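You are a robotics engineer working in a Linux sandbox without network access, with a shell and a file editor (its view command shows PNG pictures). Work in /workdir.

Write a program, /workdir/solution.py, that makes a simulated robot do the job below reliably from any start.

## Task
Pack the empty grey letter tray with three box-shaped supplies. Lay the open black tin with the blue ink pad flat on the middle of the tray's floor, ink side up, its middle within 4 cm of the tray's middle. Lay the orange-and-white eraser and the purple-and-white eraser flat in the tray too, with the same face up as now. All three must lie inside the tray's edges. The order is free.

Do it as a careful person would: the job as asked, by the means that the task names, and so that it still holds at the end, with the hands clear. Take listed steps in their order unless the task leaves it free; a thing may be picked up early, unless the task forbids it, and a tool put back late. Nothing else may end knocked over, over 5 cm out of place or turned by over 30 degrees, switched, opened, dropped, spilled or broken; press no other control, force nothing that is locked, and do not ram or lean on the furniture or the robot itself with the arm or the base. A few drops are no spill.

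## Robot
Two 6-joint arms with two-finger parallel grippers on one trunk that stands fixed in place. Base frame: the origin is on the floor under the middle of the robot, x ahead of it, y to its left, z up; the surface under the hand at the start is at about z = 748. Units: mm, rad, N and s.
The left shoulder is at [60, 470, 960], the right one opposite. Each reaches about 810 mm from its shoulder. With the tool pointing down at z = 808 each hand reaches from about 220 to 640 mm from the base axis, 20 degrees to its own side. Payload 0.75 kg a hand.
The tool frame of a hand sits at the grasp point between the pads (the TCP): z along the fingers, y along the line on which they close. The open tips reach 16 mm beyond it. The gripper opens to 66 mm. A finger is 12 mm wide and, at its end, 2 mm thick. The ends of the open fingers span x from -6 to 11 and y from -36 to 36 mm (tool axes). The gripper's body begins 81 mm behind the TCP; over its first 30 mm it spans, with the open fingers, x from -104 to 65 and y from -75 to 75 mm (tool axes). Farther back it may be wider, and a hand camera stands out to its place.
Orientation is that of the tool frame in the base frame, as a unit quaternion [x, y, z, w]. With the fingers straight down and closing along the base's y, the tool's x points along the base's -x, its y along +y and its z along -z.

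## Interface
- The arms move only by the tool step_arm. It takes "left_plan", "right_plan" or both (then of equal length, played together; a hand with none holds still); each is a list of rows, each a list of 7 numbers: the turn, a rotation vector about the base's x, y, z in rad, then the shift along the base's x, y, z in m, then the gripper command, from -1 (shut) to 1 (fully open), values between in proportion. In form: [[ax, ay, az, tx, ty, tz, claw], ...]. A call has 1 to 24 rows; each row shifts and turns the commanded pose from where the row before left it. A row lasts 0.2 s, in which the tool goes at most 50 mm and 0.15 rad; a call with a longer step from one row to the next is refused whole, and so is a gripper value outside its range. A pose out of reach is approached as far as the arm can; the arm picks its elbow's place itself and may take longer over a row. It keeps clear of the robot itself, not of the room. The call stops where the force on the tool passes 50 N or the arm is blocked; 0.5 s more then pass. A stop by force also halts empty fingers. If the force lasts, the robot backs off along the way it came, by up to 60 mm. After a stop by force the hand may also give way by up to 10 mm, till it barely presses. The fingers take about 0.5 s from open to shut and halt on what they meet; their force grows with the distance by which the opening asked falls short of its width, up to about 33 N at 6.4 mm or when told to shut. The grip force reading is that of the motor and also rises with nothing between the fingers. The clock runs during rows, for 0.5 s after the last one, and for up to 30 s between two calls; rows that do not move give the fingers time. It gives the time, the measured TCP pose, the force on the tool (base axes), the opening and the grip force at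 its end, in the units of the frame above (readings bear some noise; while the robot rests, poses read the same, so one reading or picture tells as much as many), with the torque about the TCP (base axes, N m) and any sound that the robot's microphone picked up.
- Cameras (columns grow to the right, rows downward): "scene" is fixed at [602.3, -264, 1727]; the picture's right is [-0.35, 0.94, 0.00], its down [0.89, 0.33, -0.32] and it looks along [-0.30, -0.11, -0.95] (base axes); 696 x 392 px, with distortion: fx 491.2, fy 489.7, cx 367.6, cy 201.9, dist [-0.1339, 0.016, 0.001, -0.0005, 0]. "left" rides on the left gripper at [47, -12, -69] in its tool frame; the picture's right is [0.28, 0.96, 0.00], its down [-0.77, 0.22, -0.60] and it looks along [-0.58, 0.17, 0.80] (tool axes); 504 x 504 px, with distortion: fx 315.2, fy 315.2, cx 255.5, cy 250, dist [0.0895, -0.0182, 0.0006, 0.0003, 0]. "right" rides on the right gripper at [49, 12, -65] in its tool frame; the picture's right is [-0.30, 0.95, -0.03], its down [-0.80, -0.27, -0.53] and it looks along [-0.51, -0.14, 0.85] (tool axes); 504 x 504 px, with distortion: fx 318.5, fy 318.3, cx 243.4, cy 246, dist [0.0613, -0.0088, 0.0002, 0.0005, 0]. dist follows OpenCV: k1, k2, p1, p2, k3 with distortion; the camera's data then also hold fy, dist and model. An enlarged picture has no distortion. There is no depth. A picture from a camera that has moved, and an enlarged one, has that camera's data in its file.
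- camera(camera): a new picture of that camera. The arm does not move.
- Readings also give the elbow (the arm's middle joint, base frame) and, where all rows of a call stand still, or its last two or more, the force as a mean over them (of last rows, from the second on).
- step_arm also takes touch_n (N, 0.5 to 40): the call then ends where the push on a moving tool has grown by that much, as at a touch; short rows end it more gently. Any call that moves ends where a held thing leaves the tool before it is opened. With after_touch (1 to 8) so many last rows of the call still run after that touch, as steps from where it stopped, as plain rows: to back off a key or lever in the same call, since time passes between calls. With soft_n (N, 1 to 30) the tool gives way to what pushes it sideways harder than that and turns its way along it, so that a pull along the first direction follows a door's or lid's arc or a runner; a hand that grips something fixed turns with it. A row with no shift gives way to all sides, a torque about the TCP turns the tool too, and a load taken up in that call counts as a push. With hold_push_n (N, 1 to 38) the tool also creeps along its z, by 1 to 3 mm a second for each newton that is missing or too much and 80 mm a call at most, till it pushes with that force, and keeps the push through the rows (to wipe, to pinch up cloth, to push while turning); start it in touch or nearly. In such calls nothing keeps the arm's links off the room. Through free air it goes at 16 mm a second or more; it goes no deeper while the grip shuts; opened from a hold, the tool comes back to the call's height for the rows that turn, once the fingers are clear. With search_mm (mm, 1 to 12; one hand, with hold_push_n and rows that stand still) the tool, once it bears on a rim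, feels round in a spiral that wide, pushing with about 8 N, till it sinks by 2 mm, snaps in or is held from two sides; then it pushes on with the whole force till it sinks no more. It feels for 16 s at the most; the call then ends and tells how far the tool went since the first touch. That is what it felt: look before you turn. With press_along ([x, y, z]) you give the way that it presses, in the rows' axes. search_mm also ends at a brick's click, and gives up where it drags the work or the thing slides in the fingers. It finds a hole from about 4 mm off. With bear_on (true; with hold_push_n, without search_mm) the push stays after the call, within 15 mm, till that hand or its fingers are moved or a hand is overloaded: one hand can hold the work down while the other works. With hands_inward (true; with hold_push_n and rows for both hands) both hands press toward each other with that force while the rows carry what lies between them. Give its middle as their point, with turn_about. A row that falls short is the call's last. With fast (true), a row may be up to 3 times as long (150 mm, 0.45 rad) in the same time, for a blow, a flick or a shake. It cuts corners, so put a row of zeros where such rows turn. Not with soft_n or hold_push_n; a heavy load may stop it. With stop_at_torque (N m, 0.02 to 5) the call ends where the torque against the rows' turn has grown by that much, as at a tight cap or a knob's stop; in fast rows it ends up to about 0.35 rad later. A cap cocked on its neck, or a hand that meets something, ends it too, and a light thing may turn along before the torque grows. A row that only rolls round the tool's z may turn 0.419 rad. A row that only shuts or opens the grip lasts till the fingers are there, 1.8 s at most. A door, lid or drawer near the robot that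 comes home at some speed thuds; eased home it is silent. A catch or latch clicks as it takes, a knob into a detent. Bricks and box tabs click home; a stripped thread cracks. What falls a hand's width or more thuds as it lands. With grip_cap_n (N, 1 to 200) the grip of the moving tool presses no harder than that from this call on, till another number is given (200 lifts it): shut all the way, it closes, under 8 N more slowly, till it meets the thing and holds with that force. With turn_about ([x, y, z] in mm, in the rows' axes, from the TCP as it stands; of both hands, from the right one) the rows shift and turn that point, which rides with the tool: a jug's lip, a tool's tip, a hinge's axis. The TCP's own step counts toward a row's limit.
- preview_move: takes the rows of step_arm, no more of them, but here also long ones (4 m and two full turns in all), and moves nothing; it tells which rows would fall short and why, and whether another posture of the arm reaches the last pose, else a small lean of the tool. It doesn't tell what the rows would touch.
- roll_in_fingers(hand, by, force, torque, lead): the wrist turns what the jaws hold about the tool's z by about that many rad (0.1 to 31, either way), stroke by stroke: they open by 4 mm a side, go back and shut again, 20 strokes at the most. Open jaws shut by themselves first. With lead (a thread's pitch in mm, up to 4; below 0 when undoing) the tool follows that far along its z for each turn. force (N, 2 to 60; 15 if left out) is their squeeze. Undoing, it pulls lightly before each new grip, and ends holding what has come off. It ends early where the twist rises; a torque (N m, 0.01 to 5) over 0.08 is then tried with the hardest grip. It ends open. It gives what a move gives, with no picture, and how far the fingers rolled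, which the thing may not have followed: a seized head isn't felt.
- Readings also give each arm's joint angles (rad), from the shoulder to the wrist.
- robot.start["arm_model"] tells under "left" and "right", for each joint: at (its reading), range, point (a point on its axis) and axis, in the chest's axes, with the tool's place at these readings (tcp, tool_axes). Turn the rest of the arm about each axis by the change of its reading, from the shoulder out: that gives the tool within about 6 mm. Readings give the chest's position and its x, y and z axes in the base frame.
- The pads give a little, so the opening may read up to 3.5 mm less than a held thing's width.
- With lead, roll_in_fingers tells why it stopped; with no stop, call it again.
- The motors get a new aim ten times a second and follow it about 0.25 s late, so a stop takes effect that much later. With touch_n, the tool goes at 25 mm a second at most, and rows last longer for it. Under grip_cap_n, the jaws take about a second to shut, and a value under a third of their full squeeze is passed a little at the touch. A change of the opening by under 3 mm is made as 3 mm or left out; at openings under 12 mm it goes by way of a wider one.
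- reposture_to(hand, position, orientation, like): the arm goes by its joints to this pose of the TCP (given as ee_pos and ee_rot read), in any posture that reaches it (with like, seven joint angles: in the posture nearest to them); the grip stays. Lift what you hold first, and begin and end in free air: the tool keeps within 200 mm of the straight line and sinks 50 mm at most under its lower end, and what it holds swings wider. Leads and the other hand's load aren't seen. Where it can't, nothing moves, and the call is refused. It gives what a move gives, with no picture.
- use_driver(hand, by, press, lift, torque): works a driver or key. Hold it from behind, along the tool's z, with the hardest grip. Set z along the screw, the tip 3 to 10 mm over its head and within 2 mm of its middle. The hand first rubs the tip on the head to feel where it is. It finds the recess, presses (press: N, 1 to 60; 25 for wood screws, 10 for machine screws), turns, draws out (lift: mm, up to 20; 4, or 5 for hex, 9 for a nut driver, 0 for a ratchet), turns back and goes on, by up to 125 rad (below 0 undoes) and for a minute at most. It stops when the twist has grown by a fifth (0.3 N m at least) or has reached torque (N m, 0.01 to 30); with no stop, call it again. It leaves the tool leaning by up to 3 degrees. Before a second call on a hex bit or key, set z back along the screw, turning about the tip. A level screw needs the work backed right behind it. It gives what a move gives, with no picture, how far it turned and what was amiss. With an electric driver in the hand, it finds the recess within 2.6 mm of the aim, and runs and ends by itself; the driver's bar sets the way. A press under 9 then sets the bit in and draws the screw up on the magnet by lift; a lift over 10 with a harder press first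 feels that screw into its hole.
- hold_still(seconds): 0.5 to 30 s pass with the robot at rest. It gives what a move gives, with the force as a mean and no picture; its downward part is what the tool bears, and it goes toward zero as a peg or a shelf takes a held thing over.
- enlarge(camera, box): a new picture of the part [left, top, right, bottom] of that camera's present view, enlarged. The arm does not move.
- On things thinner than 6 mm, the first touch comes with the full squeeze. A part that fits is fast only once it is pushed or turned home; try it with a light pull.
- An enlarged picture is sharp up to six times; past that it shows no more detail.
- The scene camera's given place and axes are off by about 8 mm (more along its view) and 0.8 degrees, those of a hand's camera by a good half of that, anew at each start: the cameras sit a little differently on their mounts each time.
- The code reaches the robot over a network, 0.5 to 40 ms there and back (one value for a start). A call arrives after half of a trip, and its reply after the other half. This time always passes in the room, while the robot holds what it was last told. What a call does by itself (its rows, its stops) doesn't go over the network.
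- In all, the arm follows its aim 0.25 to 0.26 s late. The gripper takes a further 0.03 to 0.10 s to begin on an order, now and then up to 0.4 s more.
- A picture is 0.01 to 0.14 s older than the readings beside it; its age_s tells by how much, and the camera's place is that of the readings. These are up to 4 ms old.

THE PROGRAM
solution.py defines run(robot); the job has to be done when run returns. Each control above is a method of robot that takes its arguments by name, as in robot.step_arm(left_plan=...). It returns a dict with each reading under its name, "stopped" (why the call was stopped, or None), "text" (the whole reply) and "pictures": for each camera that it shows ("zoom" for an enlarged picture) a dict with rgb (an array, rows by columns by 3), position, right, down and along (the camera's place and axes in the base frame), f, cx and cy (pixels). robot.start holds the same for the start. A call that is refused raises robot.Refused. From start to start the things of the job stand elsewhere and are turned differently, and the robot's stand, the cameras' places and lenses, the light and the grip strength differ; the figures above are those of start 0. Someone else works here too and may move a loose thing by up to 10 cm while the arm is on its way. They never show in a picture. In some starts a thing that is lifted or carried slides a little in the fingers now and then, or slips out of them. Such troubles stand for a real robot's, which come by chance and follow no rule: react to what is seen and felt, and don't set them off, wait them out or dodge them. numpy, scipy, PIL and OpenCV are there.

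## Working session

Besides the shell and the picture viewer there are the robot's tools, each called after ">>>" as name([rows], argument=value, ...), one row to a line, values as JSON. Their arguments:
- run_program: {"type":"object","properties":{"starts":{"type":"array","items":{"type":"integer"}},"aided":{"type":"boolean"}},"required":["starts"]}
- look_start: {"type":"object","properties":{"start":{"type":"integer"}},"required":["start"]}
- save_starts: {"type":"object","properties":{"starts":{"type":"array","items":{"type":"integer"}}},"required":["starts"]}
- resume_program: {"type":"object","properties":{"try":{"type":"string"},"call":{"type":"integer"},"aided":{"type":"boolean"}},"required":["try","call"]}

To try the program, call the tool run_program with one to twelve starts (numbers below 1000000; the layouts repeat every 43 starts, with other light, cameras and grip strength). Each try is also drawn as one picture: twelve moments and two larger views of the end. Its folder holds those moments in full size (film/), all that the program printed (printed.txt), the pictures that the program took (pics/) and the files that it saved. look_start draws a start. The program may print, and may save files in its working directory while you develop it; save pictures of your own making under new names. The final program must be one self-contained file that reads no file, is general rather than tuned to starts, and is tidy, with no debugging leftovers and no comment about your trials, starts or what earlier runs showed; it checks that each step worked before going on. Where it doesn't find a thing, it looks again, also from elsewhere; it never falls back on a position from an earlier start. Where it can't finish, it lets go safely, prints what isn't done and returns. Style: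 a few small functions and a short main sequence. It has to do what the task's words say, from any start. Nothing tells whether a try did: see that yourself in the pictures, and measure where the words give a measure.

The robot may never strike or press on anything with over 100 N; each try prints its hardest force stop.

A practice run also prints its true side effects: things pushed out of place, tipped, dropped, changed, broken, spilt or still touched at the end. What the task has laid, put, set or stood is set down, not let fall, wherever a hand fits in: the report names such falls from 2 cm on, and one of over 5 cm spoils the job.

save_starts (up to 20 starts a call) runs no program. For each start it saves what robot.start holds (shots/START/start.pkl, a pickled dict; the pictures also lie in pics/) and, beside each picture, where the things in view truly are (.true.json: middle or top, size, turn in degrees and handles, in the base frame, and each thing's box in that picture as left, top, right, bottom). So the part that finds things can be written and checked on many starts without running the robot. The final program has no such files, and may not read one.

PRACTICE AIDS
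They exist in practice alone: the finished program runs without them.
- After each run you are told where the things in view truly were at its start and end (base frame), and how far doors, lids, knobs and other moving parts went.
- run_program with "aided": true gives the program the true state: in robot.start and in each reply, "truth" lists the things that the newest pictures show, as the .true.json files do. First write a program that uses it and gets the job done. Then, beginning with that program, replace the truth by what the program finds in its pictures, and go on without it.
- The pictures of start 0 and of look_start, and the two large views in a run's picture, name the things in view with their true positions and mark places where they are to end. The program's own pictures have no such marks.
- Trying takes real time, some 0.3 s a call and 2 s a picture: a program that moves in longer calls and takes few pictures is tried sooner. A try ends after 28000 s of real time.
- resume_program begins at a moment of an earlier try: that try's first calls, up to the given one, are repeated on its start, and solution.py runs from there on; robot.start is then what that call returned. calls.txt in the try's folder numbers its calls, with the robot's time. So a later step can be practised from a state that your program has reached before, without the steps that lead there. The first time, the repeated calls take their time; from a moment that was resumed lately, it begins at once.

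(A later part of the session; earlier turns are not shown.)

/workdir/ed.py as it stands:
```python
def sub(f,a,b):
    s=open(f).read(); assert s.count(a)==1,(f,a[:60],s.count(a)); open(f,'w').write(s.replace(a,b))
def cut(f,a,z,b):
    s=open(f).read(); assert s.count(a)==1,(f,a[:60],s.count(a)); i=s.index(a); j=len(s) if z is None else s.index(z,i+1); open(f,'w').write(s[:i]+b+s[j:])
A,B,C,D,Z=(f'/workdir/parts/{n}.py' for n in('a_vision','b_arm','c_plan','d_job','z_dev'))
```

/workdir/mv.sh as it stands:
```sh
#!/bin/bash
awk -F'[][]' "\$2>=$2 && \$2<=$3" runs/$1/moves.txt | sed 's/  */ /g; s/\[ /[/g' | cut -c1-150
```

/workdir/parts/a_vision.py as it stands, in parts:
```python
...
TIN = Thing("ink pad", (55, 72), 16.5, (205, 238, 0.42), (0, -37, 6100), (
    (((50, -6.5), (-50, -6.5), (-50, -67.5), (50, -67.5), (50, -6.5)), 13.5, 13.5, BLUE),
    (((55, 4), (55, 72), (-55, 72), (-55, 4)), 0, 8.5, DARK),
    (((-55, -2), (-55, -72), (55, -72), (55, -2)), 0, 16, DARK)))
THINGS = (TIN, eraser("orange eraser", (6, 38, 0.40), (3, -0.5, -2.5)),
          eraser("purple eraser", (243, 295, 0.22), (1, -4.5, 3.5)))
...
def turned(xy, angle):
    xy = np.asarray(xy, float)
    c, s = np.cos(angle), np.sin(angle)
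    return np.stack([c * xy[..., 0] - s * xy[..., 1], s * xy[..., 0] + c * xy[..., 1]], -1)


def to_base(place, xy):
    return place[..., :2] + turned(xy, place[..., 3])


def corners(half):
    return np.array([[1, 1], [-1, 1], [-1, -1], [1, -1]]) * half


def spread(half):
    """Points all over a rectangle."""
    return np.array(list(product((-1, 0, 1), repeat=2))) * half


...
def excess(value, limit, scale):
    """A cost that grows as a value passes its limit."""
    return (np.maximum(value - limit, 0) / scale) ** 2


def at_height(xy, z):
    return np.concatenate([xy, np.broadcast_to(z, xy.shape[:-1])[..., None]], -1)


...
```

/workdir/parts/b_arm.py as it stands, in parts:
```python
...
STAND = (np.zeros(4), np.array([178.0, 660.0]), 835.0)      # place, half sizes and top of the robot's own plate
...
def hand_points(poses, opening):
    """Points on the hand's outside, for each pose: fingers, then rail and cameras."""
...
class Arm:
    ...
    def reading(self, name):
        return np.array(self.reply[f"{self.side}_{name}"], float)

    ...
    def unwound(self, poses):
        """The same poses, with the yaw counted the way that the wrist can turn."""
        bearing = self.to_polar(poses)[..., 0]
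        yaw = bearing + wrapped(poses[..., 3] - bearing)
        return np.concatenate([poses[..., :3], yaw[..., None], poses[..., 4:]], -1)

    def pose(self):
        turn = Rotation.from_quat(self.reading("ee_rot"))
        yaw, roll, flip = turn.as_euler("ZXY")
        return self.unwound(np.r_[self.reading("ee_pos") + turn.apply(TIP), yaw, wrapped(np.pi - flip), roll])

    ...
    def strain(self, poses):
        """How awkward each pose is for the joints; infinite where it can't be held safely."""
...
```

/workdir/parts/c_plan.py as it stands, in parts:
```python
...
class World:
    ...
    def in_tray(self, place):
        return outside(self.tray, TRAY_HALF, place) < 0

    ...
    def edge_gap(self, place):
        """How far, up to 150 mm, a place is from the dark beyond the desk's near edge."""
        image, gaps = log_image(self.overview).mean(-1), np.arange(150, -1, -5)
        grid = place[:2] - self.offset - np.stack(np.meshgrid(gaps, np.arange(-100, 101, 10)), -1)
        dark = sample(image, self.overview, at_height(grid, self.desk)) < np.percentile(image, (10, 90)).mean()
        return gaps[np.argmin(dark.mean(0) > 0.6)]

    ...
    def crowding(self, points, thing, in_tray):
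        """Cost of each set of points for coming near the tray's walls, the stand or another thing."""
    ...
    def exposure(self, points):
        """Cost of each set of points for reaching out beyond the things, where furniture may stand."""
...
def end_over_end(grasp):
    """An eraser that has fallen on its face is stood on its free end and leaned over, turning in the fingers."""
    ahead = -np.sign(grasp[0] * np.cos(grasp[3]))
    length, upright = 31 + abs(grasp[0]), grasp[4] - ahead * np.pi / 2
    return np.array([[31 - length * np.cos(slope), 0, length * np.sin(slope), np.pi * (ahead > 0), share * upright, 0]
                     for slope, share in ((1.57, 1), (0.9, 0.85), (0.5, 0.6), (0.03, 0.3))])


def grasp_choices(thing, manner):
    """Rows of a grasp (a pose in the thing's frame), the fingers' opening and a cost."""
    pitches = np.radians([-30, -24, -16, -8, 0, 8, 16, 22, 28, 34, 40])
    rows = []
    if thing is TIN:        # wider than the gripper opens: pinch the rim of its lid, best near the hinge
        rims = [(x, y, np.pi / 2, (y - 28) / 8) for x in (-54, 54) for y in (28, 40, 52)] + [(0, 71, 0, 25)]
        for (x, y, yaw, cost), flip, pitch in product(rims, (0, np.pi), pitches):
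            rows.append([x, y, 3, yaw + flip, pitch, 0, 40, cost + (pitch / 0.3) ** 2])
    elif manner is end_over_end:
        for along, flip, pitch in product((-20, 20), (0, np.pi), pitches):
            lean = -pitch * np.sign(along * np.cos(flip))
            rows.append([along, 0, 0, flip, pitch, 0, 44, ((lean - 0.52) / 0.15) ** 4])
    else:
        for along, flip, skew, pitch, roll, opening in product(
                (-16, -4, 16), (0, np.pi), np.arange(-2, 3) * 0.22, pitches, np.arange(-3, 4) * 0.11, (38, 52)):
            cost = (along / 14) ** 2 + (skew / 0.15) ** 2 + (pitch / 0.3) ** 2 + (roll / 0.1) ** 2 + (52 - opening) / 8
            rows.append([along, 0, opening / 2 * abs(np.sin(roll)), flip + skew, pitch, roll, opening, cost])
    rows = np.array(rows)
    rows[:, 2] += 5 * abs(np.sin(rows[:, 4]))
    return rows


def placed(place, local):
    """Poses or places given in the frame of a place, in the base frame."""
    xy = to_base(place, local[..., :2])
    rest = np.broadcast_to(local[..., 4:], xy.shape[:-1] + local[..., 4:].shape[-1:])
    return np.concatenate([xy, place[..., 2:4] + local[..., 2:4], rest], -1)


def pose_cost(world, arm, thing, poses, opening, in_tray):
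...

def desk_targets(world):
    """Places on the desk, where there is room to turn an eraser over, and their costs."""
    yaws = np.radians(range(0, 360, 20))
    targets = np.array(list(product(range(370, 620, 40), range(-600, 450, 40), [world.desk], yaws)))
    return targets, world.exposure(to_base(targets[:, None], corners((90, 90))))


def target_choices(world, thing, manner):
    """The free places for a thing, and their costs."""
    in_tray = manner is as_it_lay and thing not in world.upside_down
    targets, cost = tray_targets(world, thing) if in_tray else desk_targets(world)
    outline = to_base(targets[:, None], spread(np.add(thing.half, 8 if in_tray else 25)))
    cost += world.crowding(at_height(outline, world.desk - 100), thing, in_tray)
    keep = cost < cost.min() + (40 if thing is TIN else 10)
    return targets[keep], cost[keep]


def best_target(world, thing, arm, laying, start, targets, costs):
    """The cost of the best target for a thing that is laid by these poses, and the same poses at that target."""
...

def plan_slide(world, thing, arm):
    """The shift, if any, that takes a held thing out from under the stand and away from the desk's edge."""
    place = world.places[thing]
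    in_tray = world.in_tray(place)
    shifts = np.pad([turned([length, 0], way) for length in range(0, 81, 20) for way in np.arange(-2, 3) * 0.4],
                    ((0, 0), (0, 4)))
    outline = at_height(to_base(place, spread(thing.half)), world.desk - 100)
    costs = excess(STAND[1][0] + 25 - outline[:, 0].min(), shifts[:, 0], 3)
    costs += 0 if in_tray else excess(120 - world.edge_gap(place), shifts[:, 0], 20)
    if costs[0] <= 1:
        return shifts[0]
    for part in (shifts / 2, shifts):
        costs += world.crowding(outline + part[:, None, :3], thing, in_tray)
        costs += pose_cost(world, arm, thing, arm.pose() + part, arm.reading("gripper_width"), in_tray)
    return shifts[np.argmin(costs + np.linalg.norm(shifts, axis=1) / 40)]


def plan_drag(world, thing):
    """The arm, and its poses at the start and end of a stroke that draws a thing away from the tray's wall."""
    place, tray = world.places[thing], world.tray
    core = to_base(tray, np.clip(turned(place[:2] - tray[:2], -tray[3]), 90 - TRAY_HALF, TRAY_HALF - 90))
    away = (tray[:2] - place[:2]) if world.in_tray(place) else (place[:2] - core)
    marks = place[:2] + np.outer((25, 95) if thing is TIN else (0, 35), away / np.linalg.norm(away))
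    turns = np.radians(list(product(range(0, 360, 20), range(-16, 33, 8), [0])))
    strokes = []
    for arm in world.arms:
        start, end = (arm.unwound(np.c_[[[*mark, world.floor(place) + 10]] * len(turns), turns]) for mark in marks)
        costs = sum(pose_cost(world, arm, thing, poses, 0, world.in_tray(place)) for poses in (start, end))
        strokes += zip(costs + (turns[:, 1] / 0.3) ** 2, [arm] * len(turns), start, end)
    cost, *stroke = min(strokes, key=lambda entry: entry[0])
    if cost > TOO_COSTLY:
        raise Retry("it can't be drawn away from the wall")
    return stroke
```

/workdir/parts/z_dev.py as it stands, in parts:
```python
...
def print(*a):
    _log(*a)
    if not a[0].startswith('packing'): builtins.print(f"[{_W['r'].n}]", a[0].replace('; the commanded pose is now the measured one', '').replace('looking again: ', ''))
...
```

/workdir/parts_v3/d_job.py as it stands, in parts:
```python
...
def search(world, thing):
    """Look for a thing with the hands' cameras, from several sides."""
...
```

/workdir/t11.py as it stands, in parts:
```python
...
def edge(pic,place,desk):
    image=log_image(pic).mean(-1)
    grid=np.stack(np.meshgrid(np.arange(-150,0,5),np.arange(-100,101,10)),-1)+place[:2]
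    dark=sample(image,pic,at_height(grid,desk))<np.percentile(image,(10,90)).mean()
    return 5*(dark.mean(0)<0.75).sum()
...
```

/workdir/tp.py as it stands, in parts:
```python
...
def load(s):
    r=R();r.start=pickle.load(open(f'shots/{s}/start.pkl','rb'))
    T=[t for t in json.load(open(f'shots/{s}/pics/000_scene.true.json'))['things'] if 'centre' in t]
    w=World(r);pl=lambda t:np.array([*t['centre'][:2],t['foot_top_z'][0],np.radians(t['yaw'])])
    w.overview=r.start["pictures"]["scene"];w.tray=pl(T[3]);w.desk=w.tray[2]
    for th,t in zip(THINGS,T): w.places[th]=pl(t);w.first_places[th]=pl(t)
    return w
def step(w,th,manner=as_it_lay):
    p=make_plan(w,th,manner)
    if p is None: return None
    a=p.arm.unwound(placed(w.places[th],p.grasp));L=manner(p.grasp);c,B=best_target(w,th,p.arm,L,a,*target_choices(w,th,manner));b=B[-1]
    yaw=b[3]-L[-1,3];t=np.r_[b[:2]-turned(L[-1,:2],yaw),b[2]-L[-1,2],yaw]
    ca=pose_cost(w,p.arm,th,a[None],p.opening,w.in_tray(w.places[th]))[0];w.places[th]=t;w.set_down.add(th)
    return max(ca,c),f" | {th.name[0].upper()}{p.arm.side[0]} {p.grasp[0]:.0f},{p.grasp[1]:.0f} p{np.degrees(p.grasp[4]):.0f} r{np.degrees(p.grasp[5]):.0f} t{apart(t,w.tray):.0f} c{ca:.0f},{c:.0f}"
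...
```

```bash
cd /workdir; awk -F'[][]' '$2>=115 && $2<=330' runs/028_start137/log.txt | grep -v "tray \[" | grep -v "scene ink\|scene purple" | sed 's/  */ /g; s/\[ /[/g' | cut -c1-140; grep -v "scene\|tray \[\|hand " runs/028_start137/log.txt | awk -F'[][]' '$2>330' | cut -c1-120; cat tl.py tzz.py
```

```text
[123] scene orange eraser [523. -111.2 742.5 -0.2] fit 0.95 
[123] scene orange eraser [522.8 -116.8 742.5 -0.2] fit 0.57 
[124] packing the orange eraser
[124] PLAN orange eraser as_it_lay right at [16. 0. 6.2] ypr [180. 0. -18.9] open 38.0 (0.8s)
[128] hand orange eraser [522.2 -107.4 738. -0.2] fit 0.96 
[131] hand orange eraser [523. -105.9 739.2 -0.2] fit 0.96 
[141] touch -2.7 at [536.9 -110.5 746. ] off [-1.7 -1. ] lag 3.3 F [-21.9 -15.8 12.1]
[142] hand orange eraser [523. -104.4 737.6 -0.2] fit 0.86 
[154] held? w 0.0 g 19.9 tip [532.9 -111.8 745.8]
[156] looking again: it is not in the fingers
[163] scene orange eraser [524.9 -87. 746.5 -0. ] fit 0.88 
[163] scene orange eraser [525. -91.8 746.5 0. ] fit 0.57 
[164] packing the orange eraser
[164] DRAG orange eraser gap 7
[177] touch -0.2 at [526. -86.6 752.4] off [1.1 0.4] lag -0.2 F [-14.8 -10.4 8.5]
[186] scene orange eraser [528. -98. 742.5 -0. ] fit 0.50 
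[186] scene orange eraser [528.7 -103.5 742.5 -0.1] fit 0.96 
[187] packing the orange eraser
[187] PLAN orange eraser as_it_lay right at [-16. 0. 4.8] ypr [0. 8. 12.6] open 38.0 (0.7s)
[190] hand orange eraser [528.7 -105. 734.7 -0. ] fit 0.81 
[193] hand orange eraser [529.4 -103.5 734.7 -0. ] fit 0.84 
[204] touch -2.9 at [512.5 -103.7 744.5] off [-0.8 -0.8] lag 5.6 F [-18. -15.4 13.5]
[205] hand orange eraser [526.4 -100.5 741.9 0.1] fit 0.73 
[207] held? w 10.6 g 24.9 tip [514.2 -102.8 741.7]
[207] slide orange gap 150 [0. 0.]
[209] held? w 10.6 g 24.6 tip [508.6 -105.2 845.1]
[209] rolled_over
[210] held? w 10.6 g 24.8 tip [397.1 -168.8 836.8]
[212] TARGET [397.1 -170.8 750.8] [40. 8. 41.3]
[223] touch -4.7 at [397.6 -170.7 746. ] off [0.5 0.1] lag 5.3 F [-15.2 -8.3 14.3]
[223] held? w 10.4 g 25.3 tip [397.6 -170.7 746. ]
[240] scene orange eraser [420. -181.9 742.5 0.7] fit 0.97 
[240] scene orange eraser [424. -184.8 742.5 0.6] fit 0.59 
[241] packing the orange eraser
[241] NO PLAN
[241] PLAN orange eraser as_it_lay right at [-4. 0. 0.] ypr [0. 0. 0.] open 52.0 (0.1s)
[244] hand orange eraser [420. -187.2 737. 0.7] fit 0.91 
[247] hand orange eraser [420. -185. 737. 0.7] fit 0.90 
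[257] touch -1.2 at [415.5 -189.4 741.3] off [-1.5 -1.7] lag 4.8 F [-13.5 -12.2 13.1]
[258] hand orange eraser [422.2 -182.7 736.8 0.7] fit 0.82 
[260] held? w 21.0 g 25.0 tip [419.2 -192. 741.1]
[260] slide orange gap 150 [0. 0.]
[262] held? w 21.0 g 24.7 tip [414.7 -191.4 844. ]
[263] held? w 21.0 g 24.4 tip [405.4 -167.1 842.1]
[265] TARGET [405.2 -164. 742.5] [40. 0. 0.]
[276] touch -1.6 at [404.3 -163.9 740.9] off [-0.9 0.1] lag 8.4 F [-3.7 -2.2 13.3]
[276] held? w 21.0 g 24.8 tip [404.3 -163.9 740.9]
[293] scene orange eraser [404.8 -165.9 742.5 0.7] fit 0.96 
[293] scene orange eraser [408.8 -168.9 742.5 0.6] fit 0.59 
[294] packing the orange eraser
[294] NO PLAN
[294] PLAN orange eraser as_it_lay right at [-4. 0. 0.] ypr [0. 0. 0.] open 52.0 (0.1s)
[297] hand orange eraser [405.6 -168.9 736.8 0.7] fit 0.91 
[300] hand orange eraser [404.9 -166.6 735.8 0.7] fit 0.89 
[310] touch -1.4 at [400.4 -170.8 741.2] off [-1.5 -1.6] lag 4.6 F [-18.7 -18. 14.6]
[311] hand orange eraser [408.7 -163.6 734.4 0.7] fit 0.82 
[313] held? w 21.2 g 24.6 tip [405.5 -174.8 741. ]
[313] slide orange gap 150 [0. 0.]
[315] held? w 21.1 g 25.0 tip [399. -171.6 844.2]
[316] held? w 21.1 g 24.9 tip [404.5 -166.7 840.5]
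[318] TARGET [405.3 -164. 742.5] [40. 0. 0.]
[328] touch 0.1 at [406.4 -162.1 742.7] off [1.1 1.9] lag 7.6 F [-2.6 -1.5 10.9]
[328] held? w 21.0 g 25.2 tip [406.4 -162.1 742.7]
[345] packing the orange eraser
[345] NO PLAN
[345] PLAN orange eraser as_it_lay right at [-4.  0.  0.] ypr [0. 0. 0.] open 52.0 (0.1s)
[361] touch -1.5 at [ 402.8 -168.7  741. ] off [-1.6 -1.4] lag 4.5 F [-12.9 -12.1  13.2]
[364] held? w 21.2 g 25.0 tip [ 406.4 -171.2  740.8]
[364] slide orange gap 150 [0. 0.]
[366] held? w 21.1 g 24.6 tip [ 401.9 -170.7  844.1]
[367] held? w 21.1 g 24.3 tip [ 405.9 -165.3  841.2]
[369] TARGET [ 405.3 -163.9  742.5] [40.  0.  0.]
[379] touch -1.5 at [ 405.1 -164.1  741. ] off [-0.2 -0.2] lag 6.0 F [-1.9 -2.4 11.5]
[379] held? w 21.1 g 24.4 tip [ 405.1 -164.1  741. ]
[397] packing the orange eraser
[397] NO PLAN
[397] PLAN orange eraser as_it_lay right at [-4.  0.  0.] ypr [0. 0. 0.] open 52.0 (0.1s)
[413] touch -1.4 at [ 400.6 -170.4  741.1] off [-0.4 -0.4] lag 4.6 F [-14.9 -12.   14.6]
[416] held? w 21.0 g 24.7 tip [ 403.9 -171.3  741. ]
[416] slide orange gap 150 [0. 0.]
[418] held? w 21.0 g 24.8 tip [ 400.9 -171.2  845.2]
[419] held? w 21.0 g 25.1 tip [ 407.2 -164.9  841.4]
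[421] TARGET [ 406.5 -162.9  742.5] [40.  0.  0.]
[430] touch 2.0 at [ 406.9 -161.7  744.6] off [0.3 1.2] lag 7.0 F [-6.1 -5.6 10.8]
[430] held? w 21.0 g 25.2 tip [ 406.9 -161.7  744.6]
[448] packing the orange eraser
[448] NO PLAN
[448] PLAN orange eraser as_it_lay right at [-4.  0.  0.] ypr [0. 0. 0.] open 52.0 (0.1s)
[464] touch -1.2 at [ 400.5 -173.4  741.3] off [-0.5 -1.1] lag 4.8 F [-12.4 -11.4  13.8]
[467] held? w 21.0 g 25.1 tip [ 404.4 -174.6  741. ]
[467] slide orange gap 150 [0. 0.]
[469] held? w 21.0 g 24.7 tip [ 397.7 -173.   845.3]
[470] held? w 21.0 g 25.0 tip [ 404.7 -166.8  842. ]
[472] TARGET [ 406.1 -163.3  742.5] [40.  0.  0.]
[482] touch -1.5 at [ 405.9 -162.1  741.1] off [-0.2  1.2] lag 6.0 F [-4.  -1.  10.7]
[482] held? w 21.0 g 24.9 tip [ 405.9 -162.1  741.1]
[500] packing the orange eraser
[500] NO PLAN
[500] PLAN orange eraser as_it_lay right at [-4.  0.  0.] ypr [0. 0. 0.] open 52.0 (0.1s)
[517] touch -1.4 at [ 400.7 -169.4  741.1] off [-0.6 -0.9] lag 7.1 F [-4.3 -4.3 15.1]
[520] held? w 21.2 g 25.1 tip [ 407.5 -177.5  740.9]
[520] slide orange gap 150 [0. 0.]
[522] held? w 21.1 g 25.1 tip [ 396.4 -172.8  844.5]
[523] held? w 21.1 g 25.0 tip [ 403.9 -165.5  839.4]
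[525] TARGET [ 406.2 -163.2  742.5] [40.  0.  0.]
[535] touch -1.6 at [ 406.6 -163.7  740.9] off [ 0.4 -0.5] lag 5.9 F [ 1.5 -0.4 12.2]
[535] held? w 21.1 g 24.2 tip [ 406.6 -163.7  740.9]
[553] packing the orange eraser
[553] NO PLAN
[553] PLAN orange eraser as_it_lay right at [-4.  0.  0.] ypr [0. 0. 0.] open 52.0 (0.1s)
[569] touch -1.4 at [ 403.2 -169.8  741.1] off [ 0.4 -0. ] lag 4.6 F [-1.1 -1.8 10.2]
[572] held? w 21.1 g 24.7 tip [ 407.  -174.7  740.9]
[572] slide orange gap 150 [0. 0.]
[574] held? w 21.0 g 24.7 tip [ 397.6 -174.3  844.5]
[575] held? w 21.0 g 25.5 tip [ 406.5 -164.   840. ]
[577] TARGET [ 407.2 -162.4  742.5] [40.  0.  0.]
[587] touch -1.6 at [ 406.3 -163.5  740.9] off [-0.9 -1.2] lag 5.9 F [-12.9 -12.   15.8]
[587] held? w 21.0 g 25.0 tip [ 406.3 -163.5  740.9]
[605] packing the purple eraser
[605] PLAN purple eraser as_it_lay left at [-4.   0.   2.9] ypr [ 0.   0.  -6.3] open 52.0 (0.3s)
[625] touch -1.3 at [267.3 321.8 744.1] off [ 0.6 -0.4] lag 12.2 F [-0.9  1.8 21.7]
[628] held? w 21.4 g 25.0 tip [268.7 320.8 742.5]
[628] slide purple gap 95 [20.  0.]
[638] looking again: stopped in row 5 (left hand): the held thing left the tool; the commanded pose is now the measured 
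[646] packing the purple eraser
[646] PLAN purple eraser as_it_lay left at [16.   0.   2.9] ypr [180.    0.    6.3] open 52.0 (0.4s)
[663] touch -1.4 at [262.9 324.  744. ] off [-0.7  0.3] lag 7.1 F [-5.8  2.1 20.3]
[666] held? w 21.9 g 25.2 tip [264.3 321.5 742.3]
[666] slide purple gap 105 [0. 0.]
[668] held? w 21.8 g 25.1 tip [259.2 328.  844.8]
[669] held? w 21.8 g 25.1 tip [300.9 139.6 845.2]
[671] TARGET [302.1 136.9 748.1] [-5.  0.  0.]
[681] touch -2.4 at [302.8 136.2 745.7] off [ 0.6 -0.7] lag 5.1 F [-6.3  8.5 13.3]
[681] held? w 21.1 g 24.8 tip [302.8 136.2 745.7]
[698] not done: orange eraser
import pickle,sys,glob,time
exec(''.join(open(f'parts/{n}.py').read() for n in('a_vision','b_arm')))
np.set_printoptions(suppress=True,precision=0,linewidth=200)
ims=[];rng=np.random.default_rng(0)
for f in sys.argv[1:]:
    d=pickle.load(open(f,'rb'))
    if isinstance(d,tuple):
        pic,name,z,hidden,exp,t=d;pic['hidden']=hidden>0;doubt=(42,42,9,.12)
        exp=np.array([*t['centre'][:2],t['foot_top_z'][0],np.radians(t['yaw'])])+rng.uniform(-1,1,4)*[30,30,8,.06]
    else: pic,name,exp,doubt,t=(d[k] for k in('pic','name','guess','doubt','truth'))
    th=[x for x in THINGS if x.name==name][0]
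    t0=time.time();p,fit=match(pic,th,[exp],doubt);dt=time.time()-t0
    im=(255*(pic['rgb']/255)**.7).astype(np.uint8)
    cv2.drawContours(im,cv2.findContours(pic['hidden'].astype(np.uint8),cv2.RETR_EXTERNAL,cv2.CHAIN_APPROX_NONE)[0],-1,(255,255,0))
    tp=np.array([*t['centre'][:2],t['foot_top_z'][0],np.radians(t['yaw'])]) if t else None
    for pl,c in((tp,(0,255,0)),(p,(255,0,0))):
        if pl is not None:
            C=to_base(pl,corners(th.half));E=np.vstack([np.linspace(C[k],C[(k+1)%4],12) for k in range(4)])
            cv2.polylines(im,[project(pic,at_height(E,pl[2]+12)).astype(np.int32)],True,c,2)
    e=f'{p[:3]-tp[:3]}' if t else ''
    cv2.putText(im,f[14:].replace('look_','')[:-4]+' '+e.replace('.','')+f' {fit:.2f}',(3,495),0,.9,(0,255,255),2)
    ims.append(cv2.resize(im,(300,300),interpolation=cv2.INTER_AREA))
print(dt)
n=5 if len(ims)>4 else len(ims)
ims+=[ims[0]*0]*(-len(ims)%n)
cv2.imwrite('/tmp/b.png',np.vstack([np.hstack(ims[i:i+n]) for i in range(0,len(ims),n)])[...,::-1])
import pickle,sys,glob,time,os
exec(''.join(open(f'parts/{n}.py').read() for n in('a_vision','b_arm')))
ims=[]
for f in sys.argv[1:]:
    d=pickle.load(open(f,'rb'));pic=d['pic'];th=[x for x in THINGS if x.name==d['name']][0]
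    p,fit=find_thing(pic,th,d['z']);im=(255*(pic['rgb']/255)**.7).astype(np.uint8)
    if p is not None: cv2.polylines(im,[project(pic,at_height(to_base(p,corners(th.half)),p[2]+12)).astype(np.int32)],True,(255,0,0),1)
    im=cv2.resize(im[:,153:543],(300,300),interpolation=cv2.INTER_AREA)
    cv2.putText(im,f[14:-4].replace('zoom_','')+f" {fit:.2f} t{d['truth'].get(d['name'],{}).get('tilt')}",(3,18),0,.6,(255,255,0),2);ims.append(im)
n=min(5,len(ims));ims+=[ims[0]*0]*(-len(ims)%n)
cv2.imwrite('/tmp/b.png',np.vstack([np.hstack(ims[i:i+n]) for i in range(0,len(ims),n)])[...,::-1])
```

View /workdir/runs/028_start137/film.png

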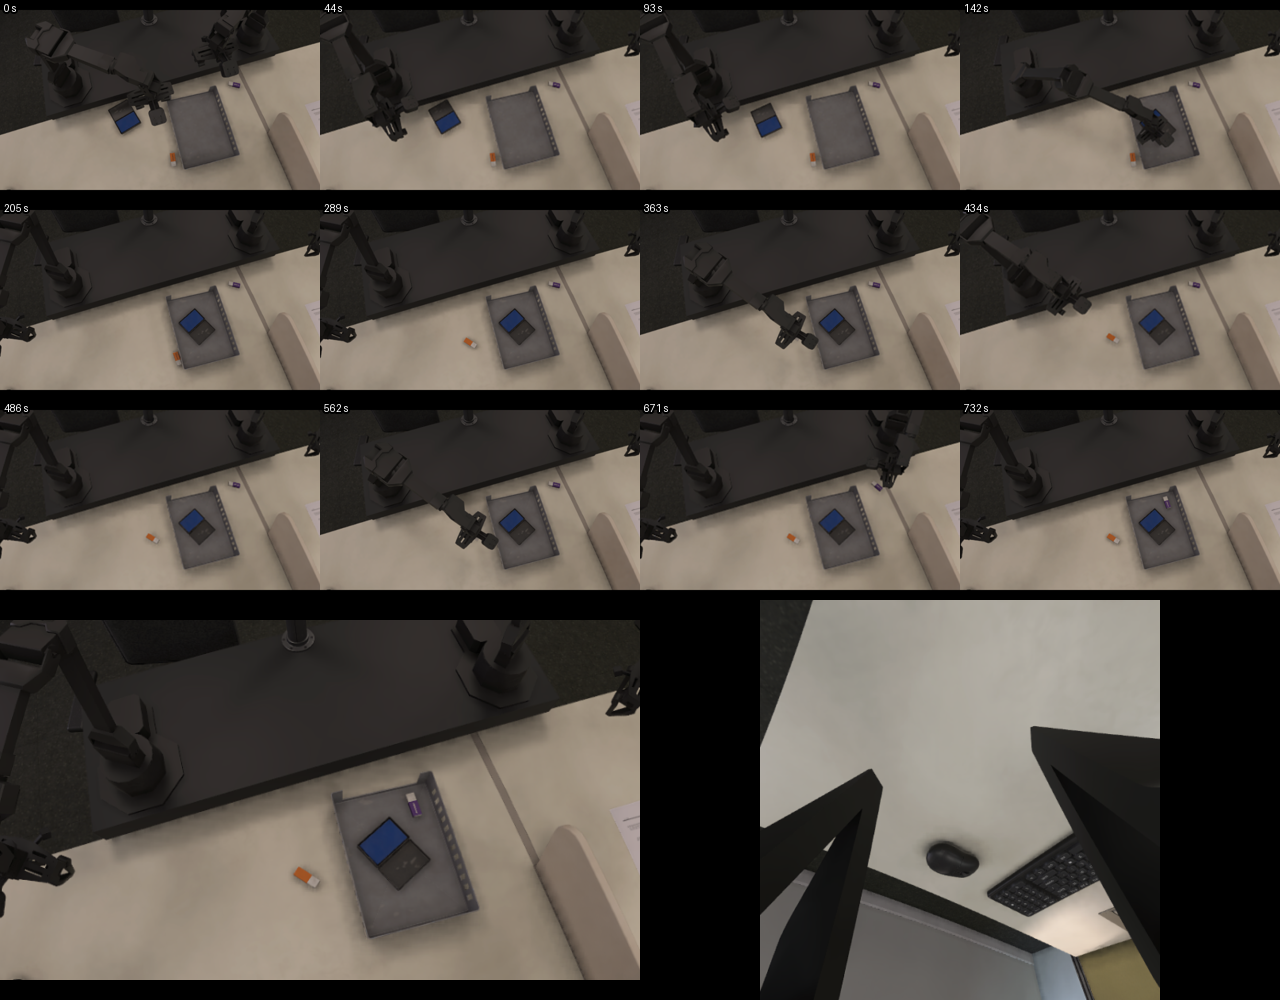

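```bash
cd /workdir; ./mv.sh 028_start137 138 147; ./mv.sh 028_start137 176 180;  ./mv.sh 028_start137 202 208; cat tf.py; cat > t12.py <<'E'
exec(open('tp.py').read().split("if __name__")[0])
w=load(8); step(w,TIN); th=THINGS[1]
w.places[th]=np.array([405,-164,w.desk,.7]); w.upside_down.add(th)
ch=grasp_choices(th,end_over_end)
for arm in w.arms:
    poses=arm.unwound(placed(w.places[th],ch[:,:6])); c=pose_cost(w,arm,th,poses,44,False)
    T,tc=target_choices(w,th,end_over_end)
    for k in np.argsort(c+ch[:,7])[:5]:
        pts=hand_points(poses[k][None],44)
        print(arm.side,ch[k,0],np.degrees(ch[k,3:5]),'own %.1f strain %.1f crowd %.1f expo %.1f'%(ch[k,7],arm.strain(poses[k][None])[0],w.crowding(pts,th,False)[0],w.exposure(pts)[0]),'lay %.1f'%best_target(w,th,arm,end_over_end(ch[k,:6]),poses[k],T,tc)[0],len(T))
E
python3 t12.py
```

```text
[138] t178.7 r n1 d[0.1 -0. -2.5] -> [537. -110.3 747.9] [167.1 -0.4 -18.5] F[-10.9 -6.3 4.6] w38.0/38.0 g0.1 
[139] t179.4 r n1 d[0.6 0.3 -2.5] -> [536.6 -110.8 746. ] [167.1 -0.2 -18.4] F[-11.4 -8.6 6.8] w38.1/38.0 g0.1 
[140] t180.2 r n1 d[0.8 0.5 -2.5] -> [536.9 -110.5 746. ] [167.1 -0.2 -18.4] F[-23.6 -17. 11.4] w38.7/38.0 g1.5 
[141] t180.9 r n1 d[0. 0. -2.5] -> [536.9 -110.5 746. ] [167.1 -0.2 -18.4] F[-21.9 -15.8 12.1] w38.7/38.0 g1.9 
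[143] t181.8 r n1 d[0. 0. -2.2] -> [536.9 -110.4 746. ] [167.1 -0.2 -18.4] F[-22.5 -17.1 15.2] w38.8/38.0 g1.8 
[144] t182.8 r n1 d[0. 0. 0.] -> [541.5 -105.5 750. ] [167. -0.9 -19.7] F[-10. -8.1 11.2] w0.0/0 g20.3 
[145] t183.5 r n1 d[0. 0. 3.] -> [541.5 -105.5 750. ] [167. -0.9 -19.7] F[-0.1 0.6 8.7] w0.0/0 g20.2 
[146] t184.2 r n1 d[0. 0. 3.] -> [541.5 -105.5 750. ] [167. -0.9 -19.7] F[1.6 1.2 6.7] w0.0/0 g19.3 
[147] t185.0 r n1 d[0. 0. 3.] -> [540.8 -106.9 749.6] [166.9 -0.6 -19.3] F[-9.9 -7. 6.2] w0.0/0 g19.5 
[176] t222.4 r n1 d[0.7 0.5 -2.5] -> [525. -87.3 752.3] [60. 30. -0.1] F[-14.1 -9.6 4.9] w2.0/3 g0.0 
[177] t223.2 r n1 d[0. 0. -2.5] -> [526. -86.6 752.4] [59.7 30.3 -0.1] F[-14.8 -10.4 8.5] w2.0/3 g0.1 
[178] t224.7 r n5 d[8.1 -34.1 0. ] -> [530.2 -114. 741. ] [60.2 29.9 0.2] F[15. 13.6 -3.3] w1.6/3 g0.0 
[179] t226.4 r n6 d[0. 0. 109.5] -> [529.8 -122.9 834.3] [59.8 28.3 0.8] F[-2.5 0.4 -9.1] w2.0/3 g0.0 
[180] t227.2 r n1 d[0. 0. 16.2] -> [530.6 -122.3 851.4] [59.8 28.3 0.8] F[-2.9 -1. -8. ] w2.0/3 g0.1 
[202] t252.8 r n1 d[0.2 0.3 -2.5] -> [512.4 -103.9 744.5] [-2. 6.5 11.2] F[-7. -6.3 7.4] w38.1/38.0 g0.9 
[203] t253.5 r n1 d[0.4 0.4 -2.5] -> [512.5 -103.8 744.5] [-2. 6.5 11.3] F[-16. -11.9 11.1] w38.3/38.0 g0.8 
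[204] t254.2 r n1 d[0. 0. -2.5] -> [512.5 -103.7 744.5] [-2. 6.5 11.3] F[-18. -15.4 13.5] w38.4/38.0 g1.4 
[206] t255.2 r n1 d[0. 0. -0.5] -> [512.7 -103.4 744.5] [-2.1 6.4 11.3] F[-25.9 -20.9 15.7] w38.9/38.0 g2.3 
[207] t256.1 r n1 d[0. 0. 0.] -> [514.2 -102.8 741.7] [-2.3 6.6 11.5] F[-15.2 -12.5 9.1] w10.6/0 g24.9 
[208] t257.9 r n6 d[0. 0. 102.9] -> [508.2 -105.8 812.1] [-2.3 4.4 9.7] F[-1.7 -1.9 -7.5] w10.6/0 g24.9 
import pickle,sys
exec(''.join(open(f'parts/{n}.py').read() for n in('a_vision','b_arm')))
class R: pass
ims=[]
for s in map(int,sys.argv[1:]):
    r=R();r.start=pickle.load(open(f'shots/{s}/start.pkl','rb'))
    for h in('left','right'):
        a=Arm(r,h);p=r.start['pictures'][h];im=(255*(p['rgb']/255)**.5).astype(np.uint8);q=a.pose()
        print(s,h,np.round(tool_turn(q).inv().apply(p['position']-q[:3])),np.round(tool_turn(q).inv().apply(p['along']),2),p['f'],p['rgb'].shape)
        for side in(-1,1):
            uv=project(p,q[:3]+tool_turn(q).apply(finger_points(66,side,(0,30))))
            cv2.polylines(im,[cv2.convexHull(uv.astype(np.int32))],True,(255,0,0))
        ims.append(im[60:380])
cv2.imwrite('/tmp/b.png',cv2.resize(np.vstack([np.hstack(ims[i:i+4]) for i in range(0,len(ims),4)])[...,::-1],None,fx=.8,fy=.8,interpolation=cv2.INTER_AREA))
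left -20.0 [  0. -30.] own 2343.0 strain inf crowd 27.5 expo 0.0 lay inf 226
left -20.0 [  0. -24.] own 1534.9 strain inf crowd 9.7 expo 0.0 lay inf 226
left -20.0 [  0. -16.] own 806.1 strain inf crowd 5.4 expo 0.0 lay inf 226
left -20.0 [ 0. -8.] own 374.0 strain inf crowd 0.0 expo 0.0 lay 602.3 226
left -20.0 [0. 0.] own 144.4 strain inf crowd 0.0 expo 0.0 lay 438.3 226
right -20.0 [ 0. 16.] own 6.6 strain 0.9 crowd 0.0 expo 0.0 lay 155.0 226
right 20.0 [  0. -16.] own 6.6 strain 0.0 crowd 10.8 expo 0.0 lay 14.9 226
right -20.0 [0. 8.] own 41.4 strain 0.0 crowd 0.0 expo 0.0 lay 283.8 226
right 20.0 [ 0. -8.] own 41.4 strain 0.0 crowd 0.9 expo 0.0 lay 38.1 226
right 20.0 [  0. -24.] own 0.2 strain 1.5 crowd 80.3 expo 0.0 lay 3.2 226
```

```bash
cd /workdir; python3 tl.py runs/028_start137/look_{131,142,193,205,258}.pkl; python3 - <<'E'
import sys
sys.argv=['','008']
import io,contextlib
with contextlib.redirect_stdout(io.StringIO()): exec(open('t8.py').read())
print([(r['run'],int(r['run'].split('/')[1].split('_')[0])%43,r['n'],r['name'][0],int(r['a'][2]),r['out']) for r in rows if abs(r['a'][2])>12])
E
```

```text
0.03551602363586426
[('015/12', 12, '[125]', 'o', 12, 'other'), ('015/12', 12, '[134]', 'o', 12, 'ok'), ('015/12', 12, '[184]', 'p', -12, 'ok'), ('015/3', 3, '[113]', 'p', -18, 'miss'), ('015/3', 3, '[146]', 'p', -18, 'miss'), ('015/3', 3, '[177]', 'p', -18, 'miss'), ('015/3', 3, '[212]', 'p', -12, 'other'), ('015/3', 3, '[221]', 'p', -18, 'miss'), ('015/3', 3, '[255]', 'p', -12, 'other'), ('015/3', 3, '[264]', 'p', -12, 'other'), ('015/4', 4, '[84]', 'o', -12, 'other'), ('015/4', 4, '[111]', 'o', -12, 'ok'), ('015/6', 6, '[111]', 'p', -12, 'ok'), ('015/8', 8, '[95]', 'o', 12, 'drop'), ('016/12', 12, '[87]', 'o', 12, 'ok'), ('016/12', 12, '[139]', 'p', -12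, 'ok'), ('016/14', 14, '[104]', 'p', 18, 'ok'), ('016/15', 15, '[122]', 'p', 12, 'ok'), ('016/19', 19, '[144]', 'p', -12, 'ok'), ('016/3', 3, '[128]', 'p', -18, 'ok'), ('016/9', 9, '[128]', 'p', 12, 'ok'), ('020/46', 3, '[227]', 'p', -18, 'fake'), ('020/49', 6, '[411]', 'p', 12, 'other'), ('020/52', 9, '[586]', 'p', -12, 'ok'), ('023/51', 8, '[140]', 'o', 12, 'drop'), ('023/51', 8, '[169]', 'o', 12, 'ok'), ('024/100', 14, '[115]', 'p', 12, 'ok'), ('024/101', 15, '[119]', 'p', 12, 'ok'), ('024/105', 19, '[126]', 'p', -12, 'ok'), ('024/92', 6, '[113]', 'p', -12, 'ok'), ('024/94', 8, '[72]', 'o', -12, 'other'), ('024/96', 10, '[789]', 'p', 12, 'other'), ('024/96', 10, '[804]', 'p', 12, 'other'), ('024/96', 10, '[819]', 'p', 12, 'other'), ('024/96', 10, '[849]', 'p', 12, 'other'), ('024/98', 12, '[88]', 'o', 18, 'ok'), ('024/98', 12, '[137]', 'p', -12, 'ok'), ('025/89', 3, '[113]', 'p', -18, 'ok'), ('028/137', 8, '[124]', 'o', -18, 'miss'), ('028/137', 8, '[187]', 'o', 12, 'ok'), ('028/140', 11, '[119]', 'p', -12, 'other')]
```

View /tmp/b.png

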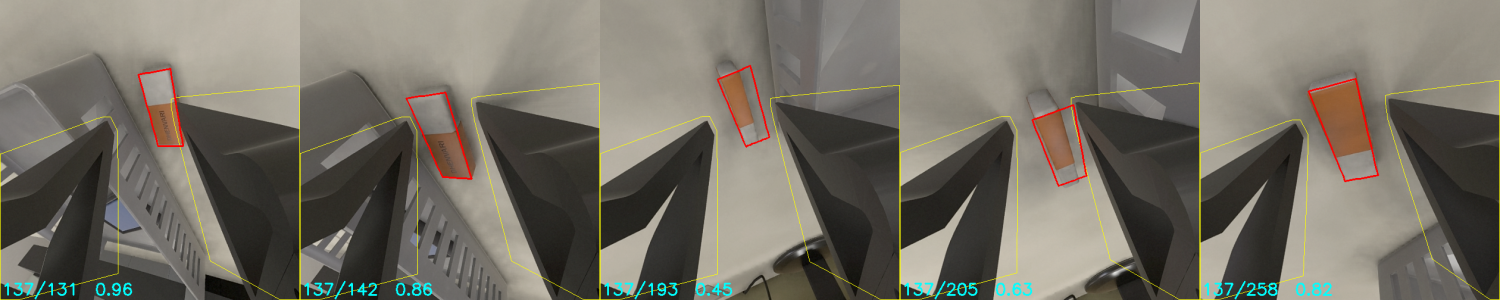

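```bash
cd /workdir; python3 - <<'E'
import glob,re
for f in sorted(glob.glob('runs/*/log.txt')):
    L=open(f).read().splitlines()
    for i,l in enumerate(L):
        m=re.search(r'DRAG (.*) gap',l)
        if m:
            b=[k for k in L[:i] if 'scene '+m[1] in k][-2:]; a=[k for k in L[i:] if 'scene '+m[1] in k][:2]
            s=lambda k: re.sub(r' +',' ',k[k.index(m[1])+len(m[1]):]).replace('. ',' ')
            s2=lambda k: re.sub(r'err.*tilt','tilt',s(k))
            n=1 if m[1]=='ink pad' or f[5:8]<'021' else 2
            print(f[5:-8],l,'|',*map(s2,b[-n:]),'=>',*map(s2,a[:n]))
E
sed -n 1,14p runs/028_start129/log.txt | cut -c1-120; grep -n "PLAN\|again\|DRAG" runs/028_start129/log.txt; ./mv.sh 028_start129 62 68
```

```text
019_start43 [139] DRAG orange eraser gap 8 |  None fit 0.00  =>  [ 413.6 -263.4 752.5 -0.8] fit 0.99 tilt 180
020_start45 [160] DRAG orange eraser gap 5 |  [325 -94.5 761.9 -0.1] fit 0.98 tilt 180 =>  [353.8 -72.9 761.9 -0.1] fit 0.98 tilt 180
020_start46 [49] DRAG ink pad gap 7 |  [ 432.6 -265.1 758.8 2 ] fit 0.95 tilt 0 =>  [ 427.5 -334.7 758.8 1.9] fit 0.96 tilt 0
020_start48 [72] DRAG ink pad gap 5 |  [ 454 -122.3 757.6 1.6] fit 0.69 tilt 0 =>  [487.1 -58.3 757.6 1.6] fit 0.85 tilt 0
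020_start49 [43] DRAG ink pad gap -27 |  [410.5 -38.2 753.8 -3.2] fit 0.62 tilt 28 =>  [400.5 15.2 753.8 2.9] fit 0.82 tilt 0
020_start49 [433] DRAG purple eraser gap 8 |  [557.3 -73.7 749.8 1.3] fit 0.89 tilt 0 =>  [578.5 -90.2 749.8 1.3] fit 0.95 tilt 0
020_start52 [74] DRAG ink pad gap -32 |  [440.7 -83.4 746.3 -1.7] fit 0.41 tilt 44 =>  [437.5 -87.2 746.3 -1.7] fit 0.47 tilt 38
020_start52 [128] DRAG ink pad gap -5 |  [445 -79.8 746.3 -1.7] fit 0.47 tilt 38 =>  [ 427.5 -131.8 746.3 -1.9] fit 0.94 tilt 0
020_start52 [260] DRAG orange eraser gap -0 |  None fit 0.00  =>  None fit 0.00 
020_start52 [336] DRAG orange eraser gap 8 |  None fit 0.00  =>  None fit 0.00 
020_start52 [412] DRAG orange eraser gap 2 |  None fit 0.00  =>  None fit 0.00 
020_start60 [51] DRAG ink pad gap -37 |  [ 470.5 -152.6 754.6 -3.2] fit 0.56 tilt 30 =>  [480.9 -91.5 754.6 -3.2] fit 0.91 tilt 0
028_start129 [35] DRAG ink pad gap 13 |  [ 276.2 -441.8 749 0.8] fit 0.89  =>  [ 241.2 -465.6 749 0.8] fit 0.86 
028_start137 [164] DRAG orange eraser gap 7 |  [524.9 -87 746.5 -0 ] fit 0.88   [525 -91.8 746.5 0 ] fit 0.57  =>  [528 -98 742.5 -0 ] fit 0.50   [ 528.7 -103.5 742.5 -0.1] fit 0.96 
[6] tray [ 443.5 -325.   749.     3.7] 0.84 moved 8 
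[7] scene ink pad [ 254.5 -528.1  749.     0.8] fit 0.90 
[8] scene orange eraser [ 425.  -579.6  749.    -0. ] fit 0.94 
[8] scene orange eraser [ 426.3 -579.   749.    -0.1] fit 0.64 
[9] scene purple eraser [519.8 -86.8 749.   -0.5] fit 0.95 
[9] scene purple eraser [521.6 -85.5 749.   -0.5] fit 0.52 
[9] packing the ink pad
[9] PLAN ink pad as_it_lay right at [54.  28.   3.7] ypr [270.  -8.   0.] open 40.0 (0.1s)
[12] hand ink pad [ 249.2 -527.3  745.7    0.7] fit 0.88 
[15] hand ink pad [ 250.  -519.   747.8    0.7] fit 0.92 
[21] touch 10.5 at [ 271.8 -462.4  763.2] off [ 0.2 -0.2] lag 6.5 F [ 1.5  0.5 22.4]
[22] hand ink pad [ 217.  -540.7  757.3    0.7] fit 0.60 
[25] hand ink pad [ 234.3 -481.5  758.3    0.8] fit 0.45 
[26] looking again: it is not under the hand
8:[9] PLAN ink pad as_it_lay right at [54.  28.   3.7] ypr [270.  -8.   0.] open 40.0 (0.1s)
14:[26] looking again: it is not under the hand
22:[35] DRAG ink pad gap 13
24:[67] looking again: a pose was out of reach
32:[74] PLAN ink pad as_it_lay right at [54.  28.   3.7] ypr [270.  -8.   0.] open 40.0 (0.1s)
52:[126] PLAN orange eraser as_it_lay right at [-4.  0.  0.] ypr [0. 0. 0.] open 38.0 (0.2s)
71:[175] PLAN purple eraser as_it_lay right at [-16.    0.    2.8] ypr [0.  8.  6.3] open 38.0 (0.3s)
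[62] t53.7 r n1 d[0.2 -0.4 -2.5] -> [254.4 -453.7 762.8] [-0.3 -15.5 0.3] F[2.6 0.6 5.9] w3.4/3 g0.0 
[63] t54.4 r n1 d[0.1 -0.3 -2.5] -> [254.3 -453.8 760.1] [-0.2 -15.5 0.3] F[1. 0.9 6.7] w3.4/3 g0.1 
[64] t55.1 r n1 d[0.2 -0.3 -2.5] -> [254.5 -453.5 759.1] [-0.2 -15.5 0.3] F[0. -0.5 13.7] w3.4/3 g0.0 
[65] t55.8 r n1 d[0. 0. -2.5] -> [254.6 -453.8 758.8] [-0.2 -15.4 0.3] F[-1.9 1.9 26.3] w3.4/3 g0.0 
[66] t58.1 r n10 d[-60.3 -35.5 0. ] -> [201.6 -485.7 752.9] [-0.3 -16.1 0.4] F[11.9 1.6 -1.2] w3.4/3 g0.2 ["right hand out of reach, approached as far
[67] t59.8 r n6 d[0. 0. 104.1] -> [196.1 -485.9 853.5] [-0.1 -17. 0.3] F[-1.2 2.3 -10.2] w3.4/3 g0.0 
[68] t61.5 r n6 d[123.2 -7.5 103.7] -> [324.7 -493.5 957.2] [-0.1 0.1 -0.3] F[-11.6 -2.2 -4.6] w66.1/66.0 g0.0 
```

>>> save_starts(starts=[20,21,22,23,24,25,26,27,28,29])

```text
shots/20: start.pkl, pics/000_scene.true.json, pics/000_right.true.json, pics/000_left.true.json
shots/21: start.pkl, pics/000_scene.true.json, pics/000_right.true.json, pics/000_left.true.json
shots/22: start.pkl, pics/000_scene.true.json, pics/000_right.true.json, pics/000_left.true.json
shots/23: start.pkl, pics/000_scene.true.json, pics/000_right.true.json, pics/000_left.true.json
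shots/24: start.pkl, pics/000_scene.true.json, pics/000_right.true.json, pics/000_left.true.json
shots/25: start.pkl, pics/000_scene.true.json, pics/000_right.true.json, pics/000_left.true.json
shots/26: start.pkl, pics/000_scene.true.json, pics/000_right.true.json, pics/000_left.true.json
shots/27: start.pkl, pics/000_scene.true.json, pics/000_right.true.json, pics/000_left.true.json
shots/28: start.pkl, pics/000_scene.true.json, pics/000_right.true.json, pics/000_left.true.json
shots/29: start.pkl, pics/000_scene.true.json, pics/000_right.true.json, pics/000_left.true.json
```

```bash
cd /workdir; python3 tp.py > /tmp/before.txt; python3 - <<'E'
from ed import *
sub(C,'np.arange(-3, 4) * 0.11','np.arange(-2, 3) * 0.12')
sub(C,'''def desk_targets(world):
    """Places on the desk, where there is room to turn an eraser over, and their costs."""
    yaws = np.radians(range(0, 360, 20))
    targets = np.array(list(product(range(370, 620, 40), range(-600, 450, 40), [world.desk], yaws)))
    return targets, world.exposure(to_base(targets[:, None], corners((90, 90))))
''','''def desk_targets(world, thing, manner):
    """Places on the desk where there is room to turn an eraser over, or to take it up for that, and their costs."""
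    yaws = np.radians(range(0, 360, 20))
    targets = np.array(list(product(range(370, 620, 40), range(-600, 450, 40), [world.desk], yaws)))
    cost = world.exposure(to_base(targets[:, None], corners((90, 90))))
    cost += np.repeat([excess(100, world.edge_gap(target), 15) for target in targets[::len(yaws)]], len(yaws))
    if manner is not end_over_end:
        grasps = [row for row in grasp_choices(thing, end_over_end) if row[4] < 0 and row[7] < 1]
        cost += np.min([pose_cost(world, arm, thing, arm.unwound(placed(targets, row[:6])), row[6], False)
                        for arm, row in product(world.arms, grasps)], axis=0, initial=25)
    return targets, cost
''')
sub(C,'else desk_targets(world)','else desk_targets(world, thing, manner)')
sub(C,'(40 if thing is TIN else 10)','(10 if in_tray and thing is not TIN else 40)')
cut(C,'def plan_slide(','''    turns = np.radians(list(product(range(0, 360, 20), range(-16''','''def edge_cost(world, thing, shifts):
    """Cost of each shift along the desk for leaving a thing under the stand or near the desk's edge."""
    place = world.places[thing]
    cost = excess(STAND[1][0] + 25 - to_base(place, corners(thing.half))[:, 0].min(), shifts[:, 0], 3)
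    return cost + excess(120 - world.edge_gap(place), shifts[:, 0], 20) * (not world.in_tray(place))


def shift_cost(world, thing, shifts):
    """The same, together with the cost of passing near other things."""
    place = world.places[thing]
    outline = at_height(to_base(place, spread(thing.half)), world.desk - 100)
    return edge_cost(world, thing, shifts) + sum(
        world.crowding(outline + share * shifts[:, None, :3], thing, world.in_tray(place)) for share in (0.5, 1))


def level_shifts(lengths, ways):
    return np.array([[*turned([length, 0], way), 0, 0, 0, 0] for length, way in product(lengths, ways)])


def plan_slide(world, thing, arm):
    """The shift, if any, that takes a held thing out from under the stand and away from the desk's edge."""
    shifts = level_shifts(range(0, 81, 20), np.arange(-2, 3) * 0.4)
    if edge_cost(world, thing, shifts)[0] <= 1:
        return shifts[0]
    costs = shift_cost(world, thing, shifts) + np.linalg.norm(shifts, axis=1) / 40
    for poses in (arm.pose() + shifts / 2, arm.pose() + shifts):
        costs += pose_cost(world, arm, thing, poses, arm.reading("gripper_width"), world.in_tray(world.places[thing]))
    return shifts[costs.argmin()]


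def plan_drag(world, thing):
    """The arm, and its poses at the start and end of a stroke that draws a thing away from the tray's wall."""
    place, ways = world.places[thing], level_shifts([1], np.radians(range(0, 360, 15)))
    first, last = (25, 95) if thing is TIN else (-2, 28)
    marks = place[:2] + np.outer((first, last), ways[shift_cost(world, thing, ways * (last - first)).argmin(), :2])
''')
E
python3 tp.py > /tmp/after.txt; paste -d'\n' /tmp/before.txt /tmp/after.txt | grep -E "r-?1[0-9]"
```

```text
 3 | Ir 54,28 p8 r0 t0 c0,3 | Ol 16,0 p-8 r0 t114 c0,8 | Pr -4,0 p0 r-19 t121 c2,4
 3 | Ir 54,28 p8 r0 t0 c0,3 | Ol 16,0 p-8 r0 t114 c0,8 | Pr -4,0 p8 r-14 t121 c4,6
 8 | Ir 54,28 p22 r0 t0 c2,8 | Or -4,0 p0 r-13 t121 c14,8 | Pl -16,0 p0 r-6 t114 c0,6
 8 | Ir 54,28 p22 r0 t0 c2,8 | Or -4,0 p0 r-14 t121 c13,8 | Pl -16,0 p0 r-7 t114 c0,6
 9 | Ir 54,52 p-16 r0 t10 c7,13 | Ol -4,0 p0 r0 t114 c0,3 | Pr -4,0 p-16 r13 t121 c5,9
 9 | Ir 54,52 p-16 r0 t10 c7,13 | Ol -4,0 p0 r0 t114 c0,3 | Pr -4,0 p-16 r14 t121 c4,9
12 | Ir -54,28 p34 r0 t0 c8,5 | Or -4,0 p22 r13 t106 c9,6 | Pl -4,0 p0 r-13 t121 c8,7
12 | Ir -54,28 p34 r0 t0 c8,5 | Or -4,0 p22 r14 t106 c8,6 | Pl -4,0 p0 r-7 t121 c11,7
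14 | Ir -54,28 p16 r0 t0 c0,3 | Ol -4,0 p0 r0 t121 c1,7 | Pr -4,0 p34 r19 t121 c4,9
14 | Ir -54,28 p16 r0 t0 c0,3 | Ol -4,0 p0 r0 t121 c1,7 | Pr -4,0 p34 r14 t121 c4,9
15 | Ir 54,28 p8 r0 t0 c0,2 | Ol -4,0 p0 r0 t121 c0,8 | Pr -4,0 p-8 r-19 t114 c2,8
15 | Ir 54,28 p8 r0 t0 c0,2 | Ol -4,0 p0 r0 t121 c0,8 | Pr -4,0 p16 r14 t121 c4,8
19 | Ir 54,28 p22 r0 t0 c1,7 | Or -16,0 p16 r0 t109 c1,9 | Pl -4,0 p0 r-13 t121 c3,3
23 | Ir -54,28 p0 r0 t0 c0,3 | Or -4,0 p22 r-6 t121 c4,7 | Pl -4,0 p8 r19 t121 c3,10
23 | Ir -54,28 p0 r0 t0 c0,3 | Or -4,0 p16 r-7 t121 c5,7 | Pl 16,0 p22 r14 t117 c4,14
28 | Ir -54,28 p0 r0 t0 c1,2 | Or 16,0 p0 r-13 t114 c1,6 | Pl -16,0 p0 r-6 t121 c7,6
```

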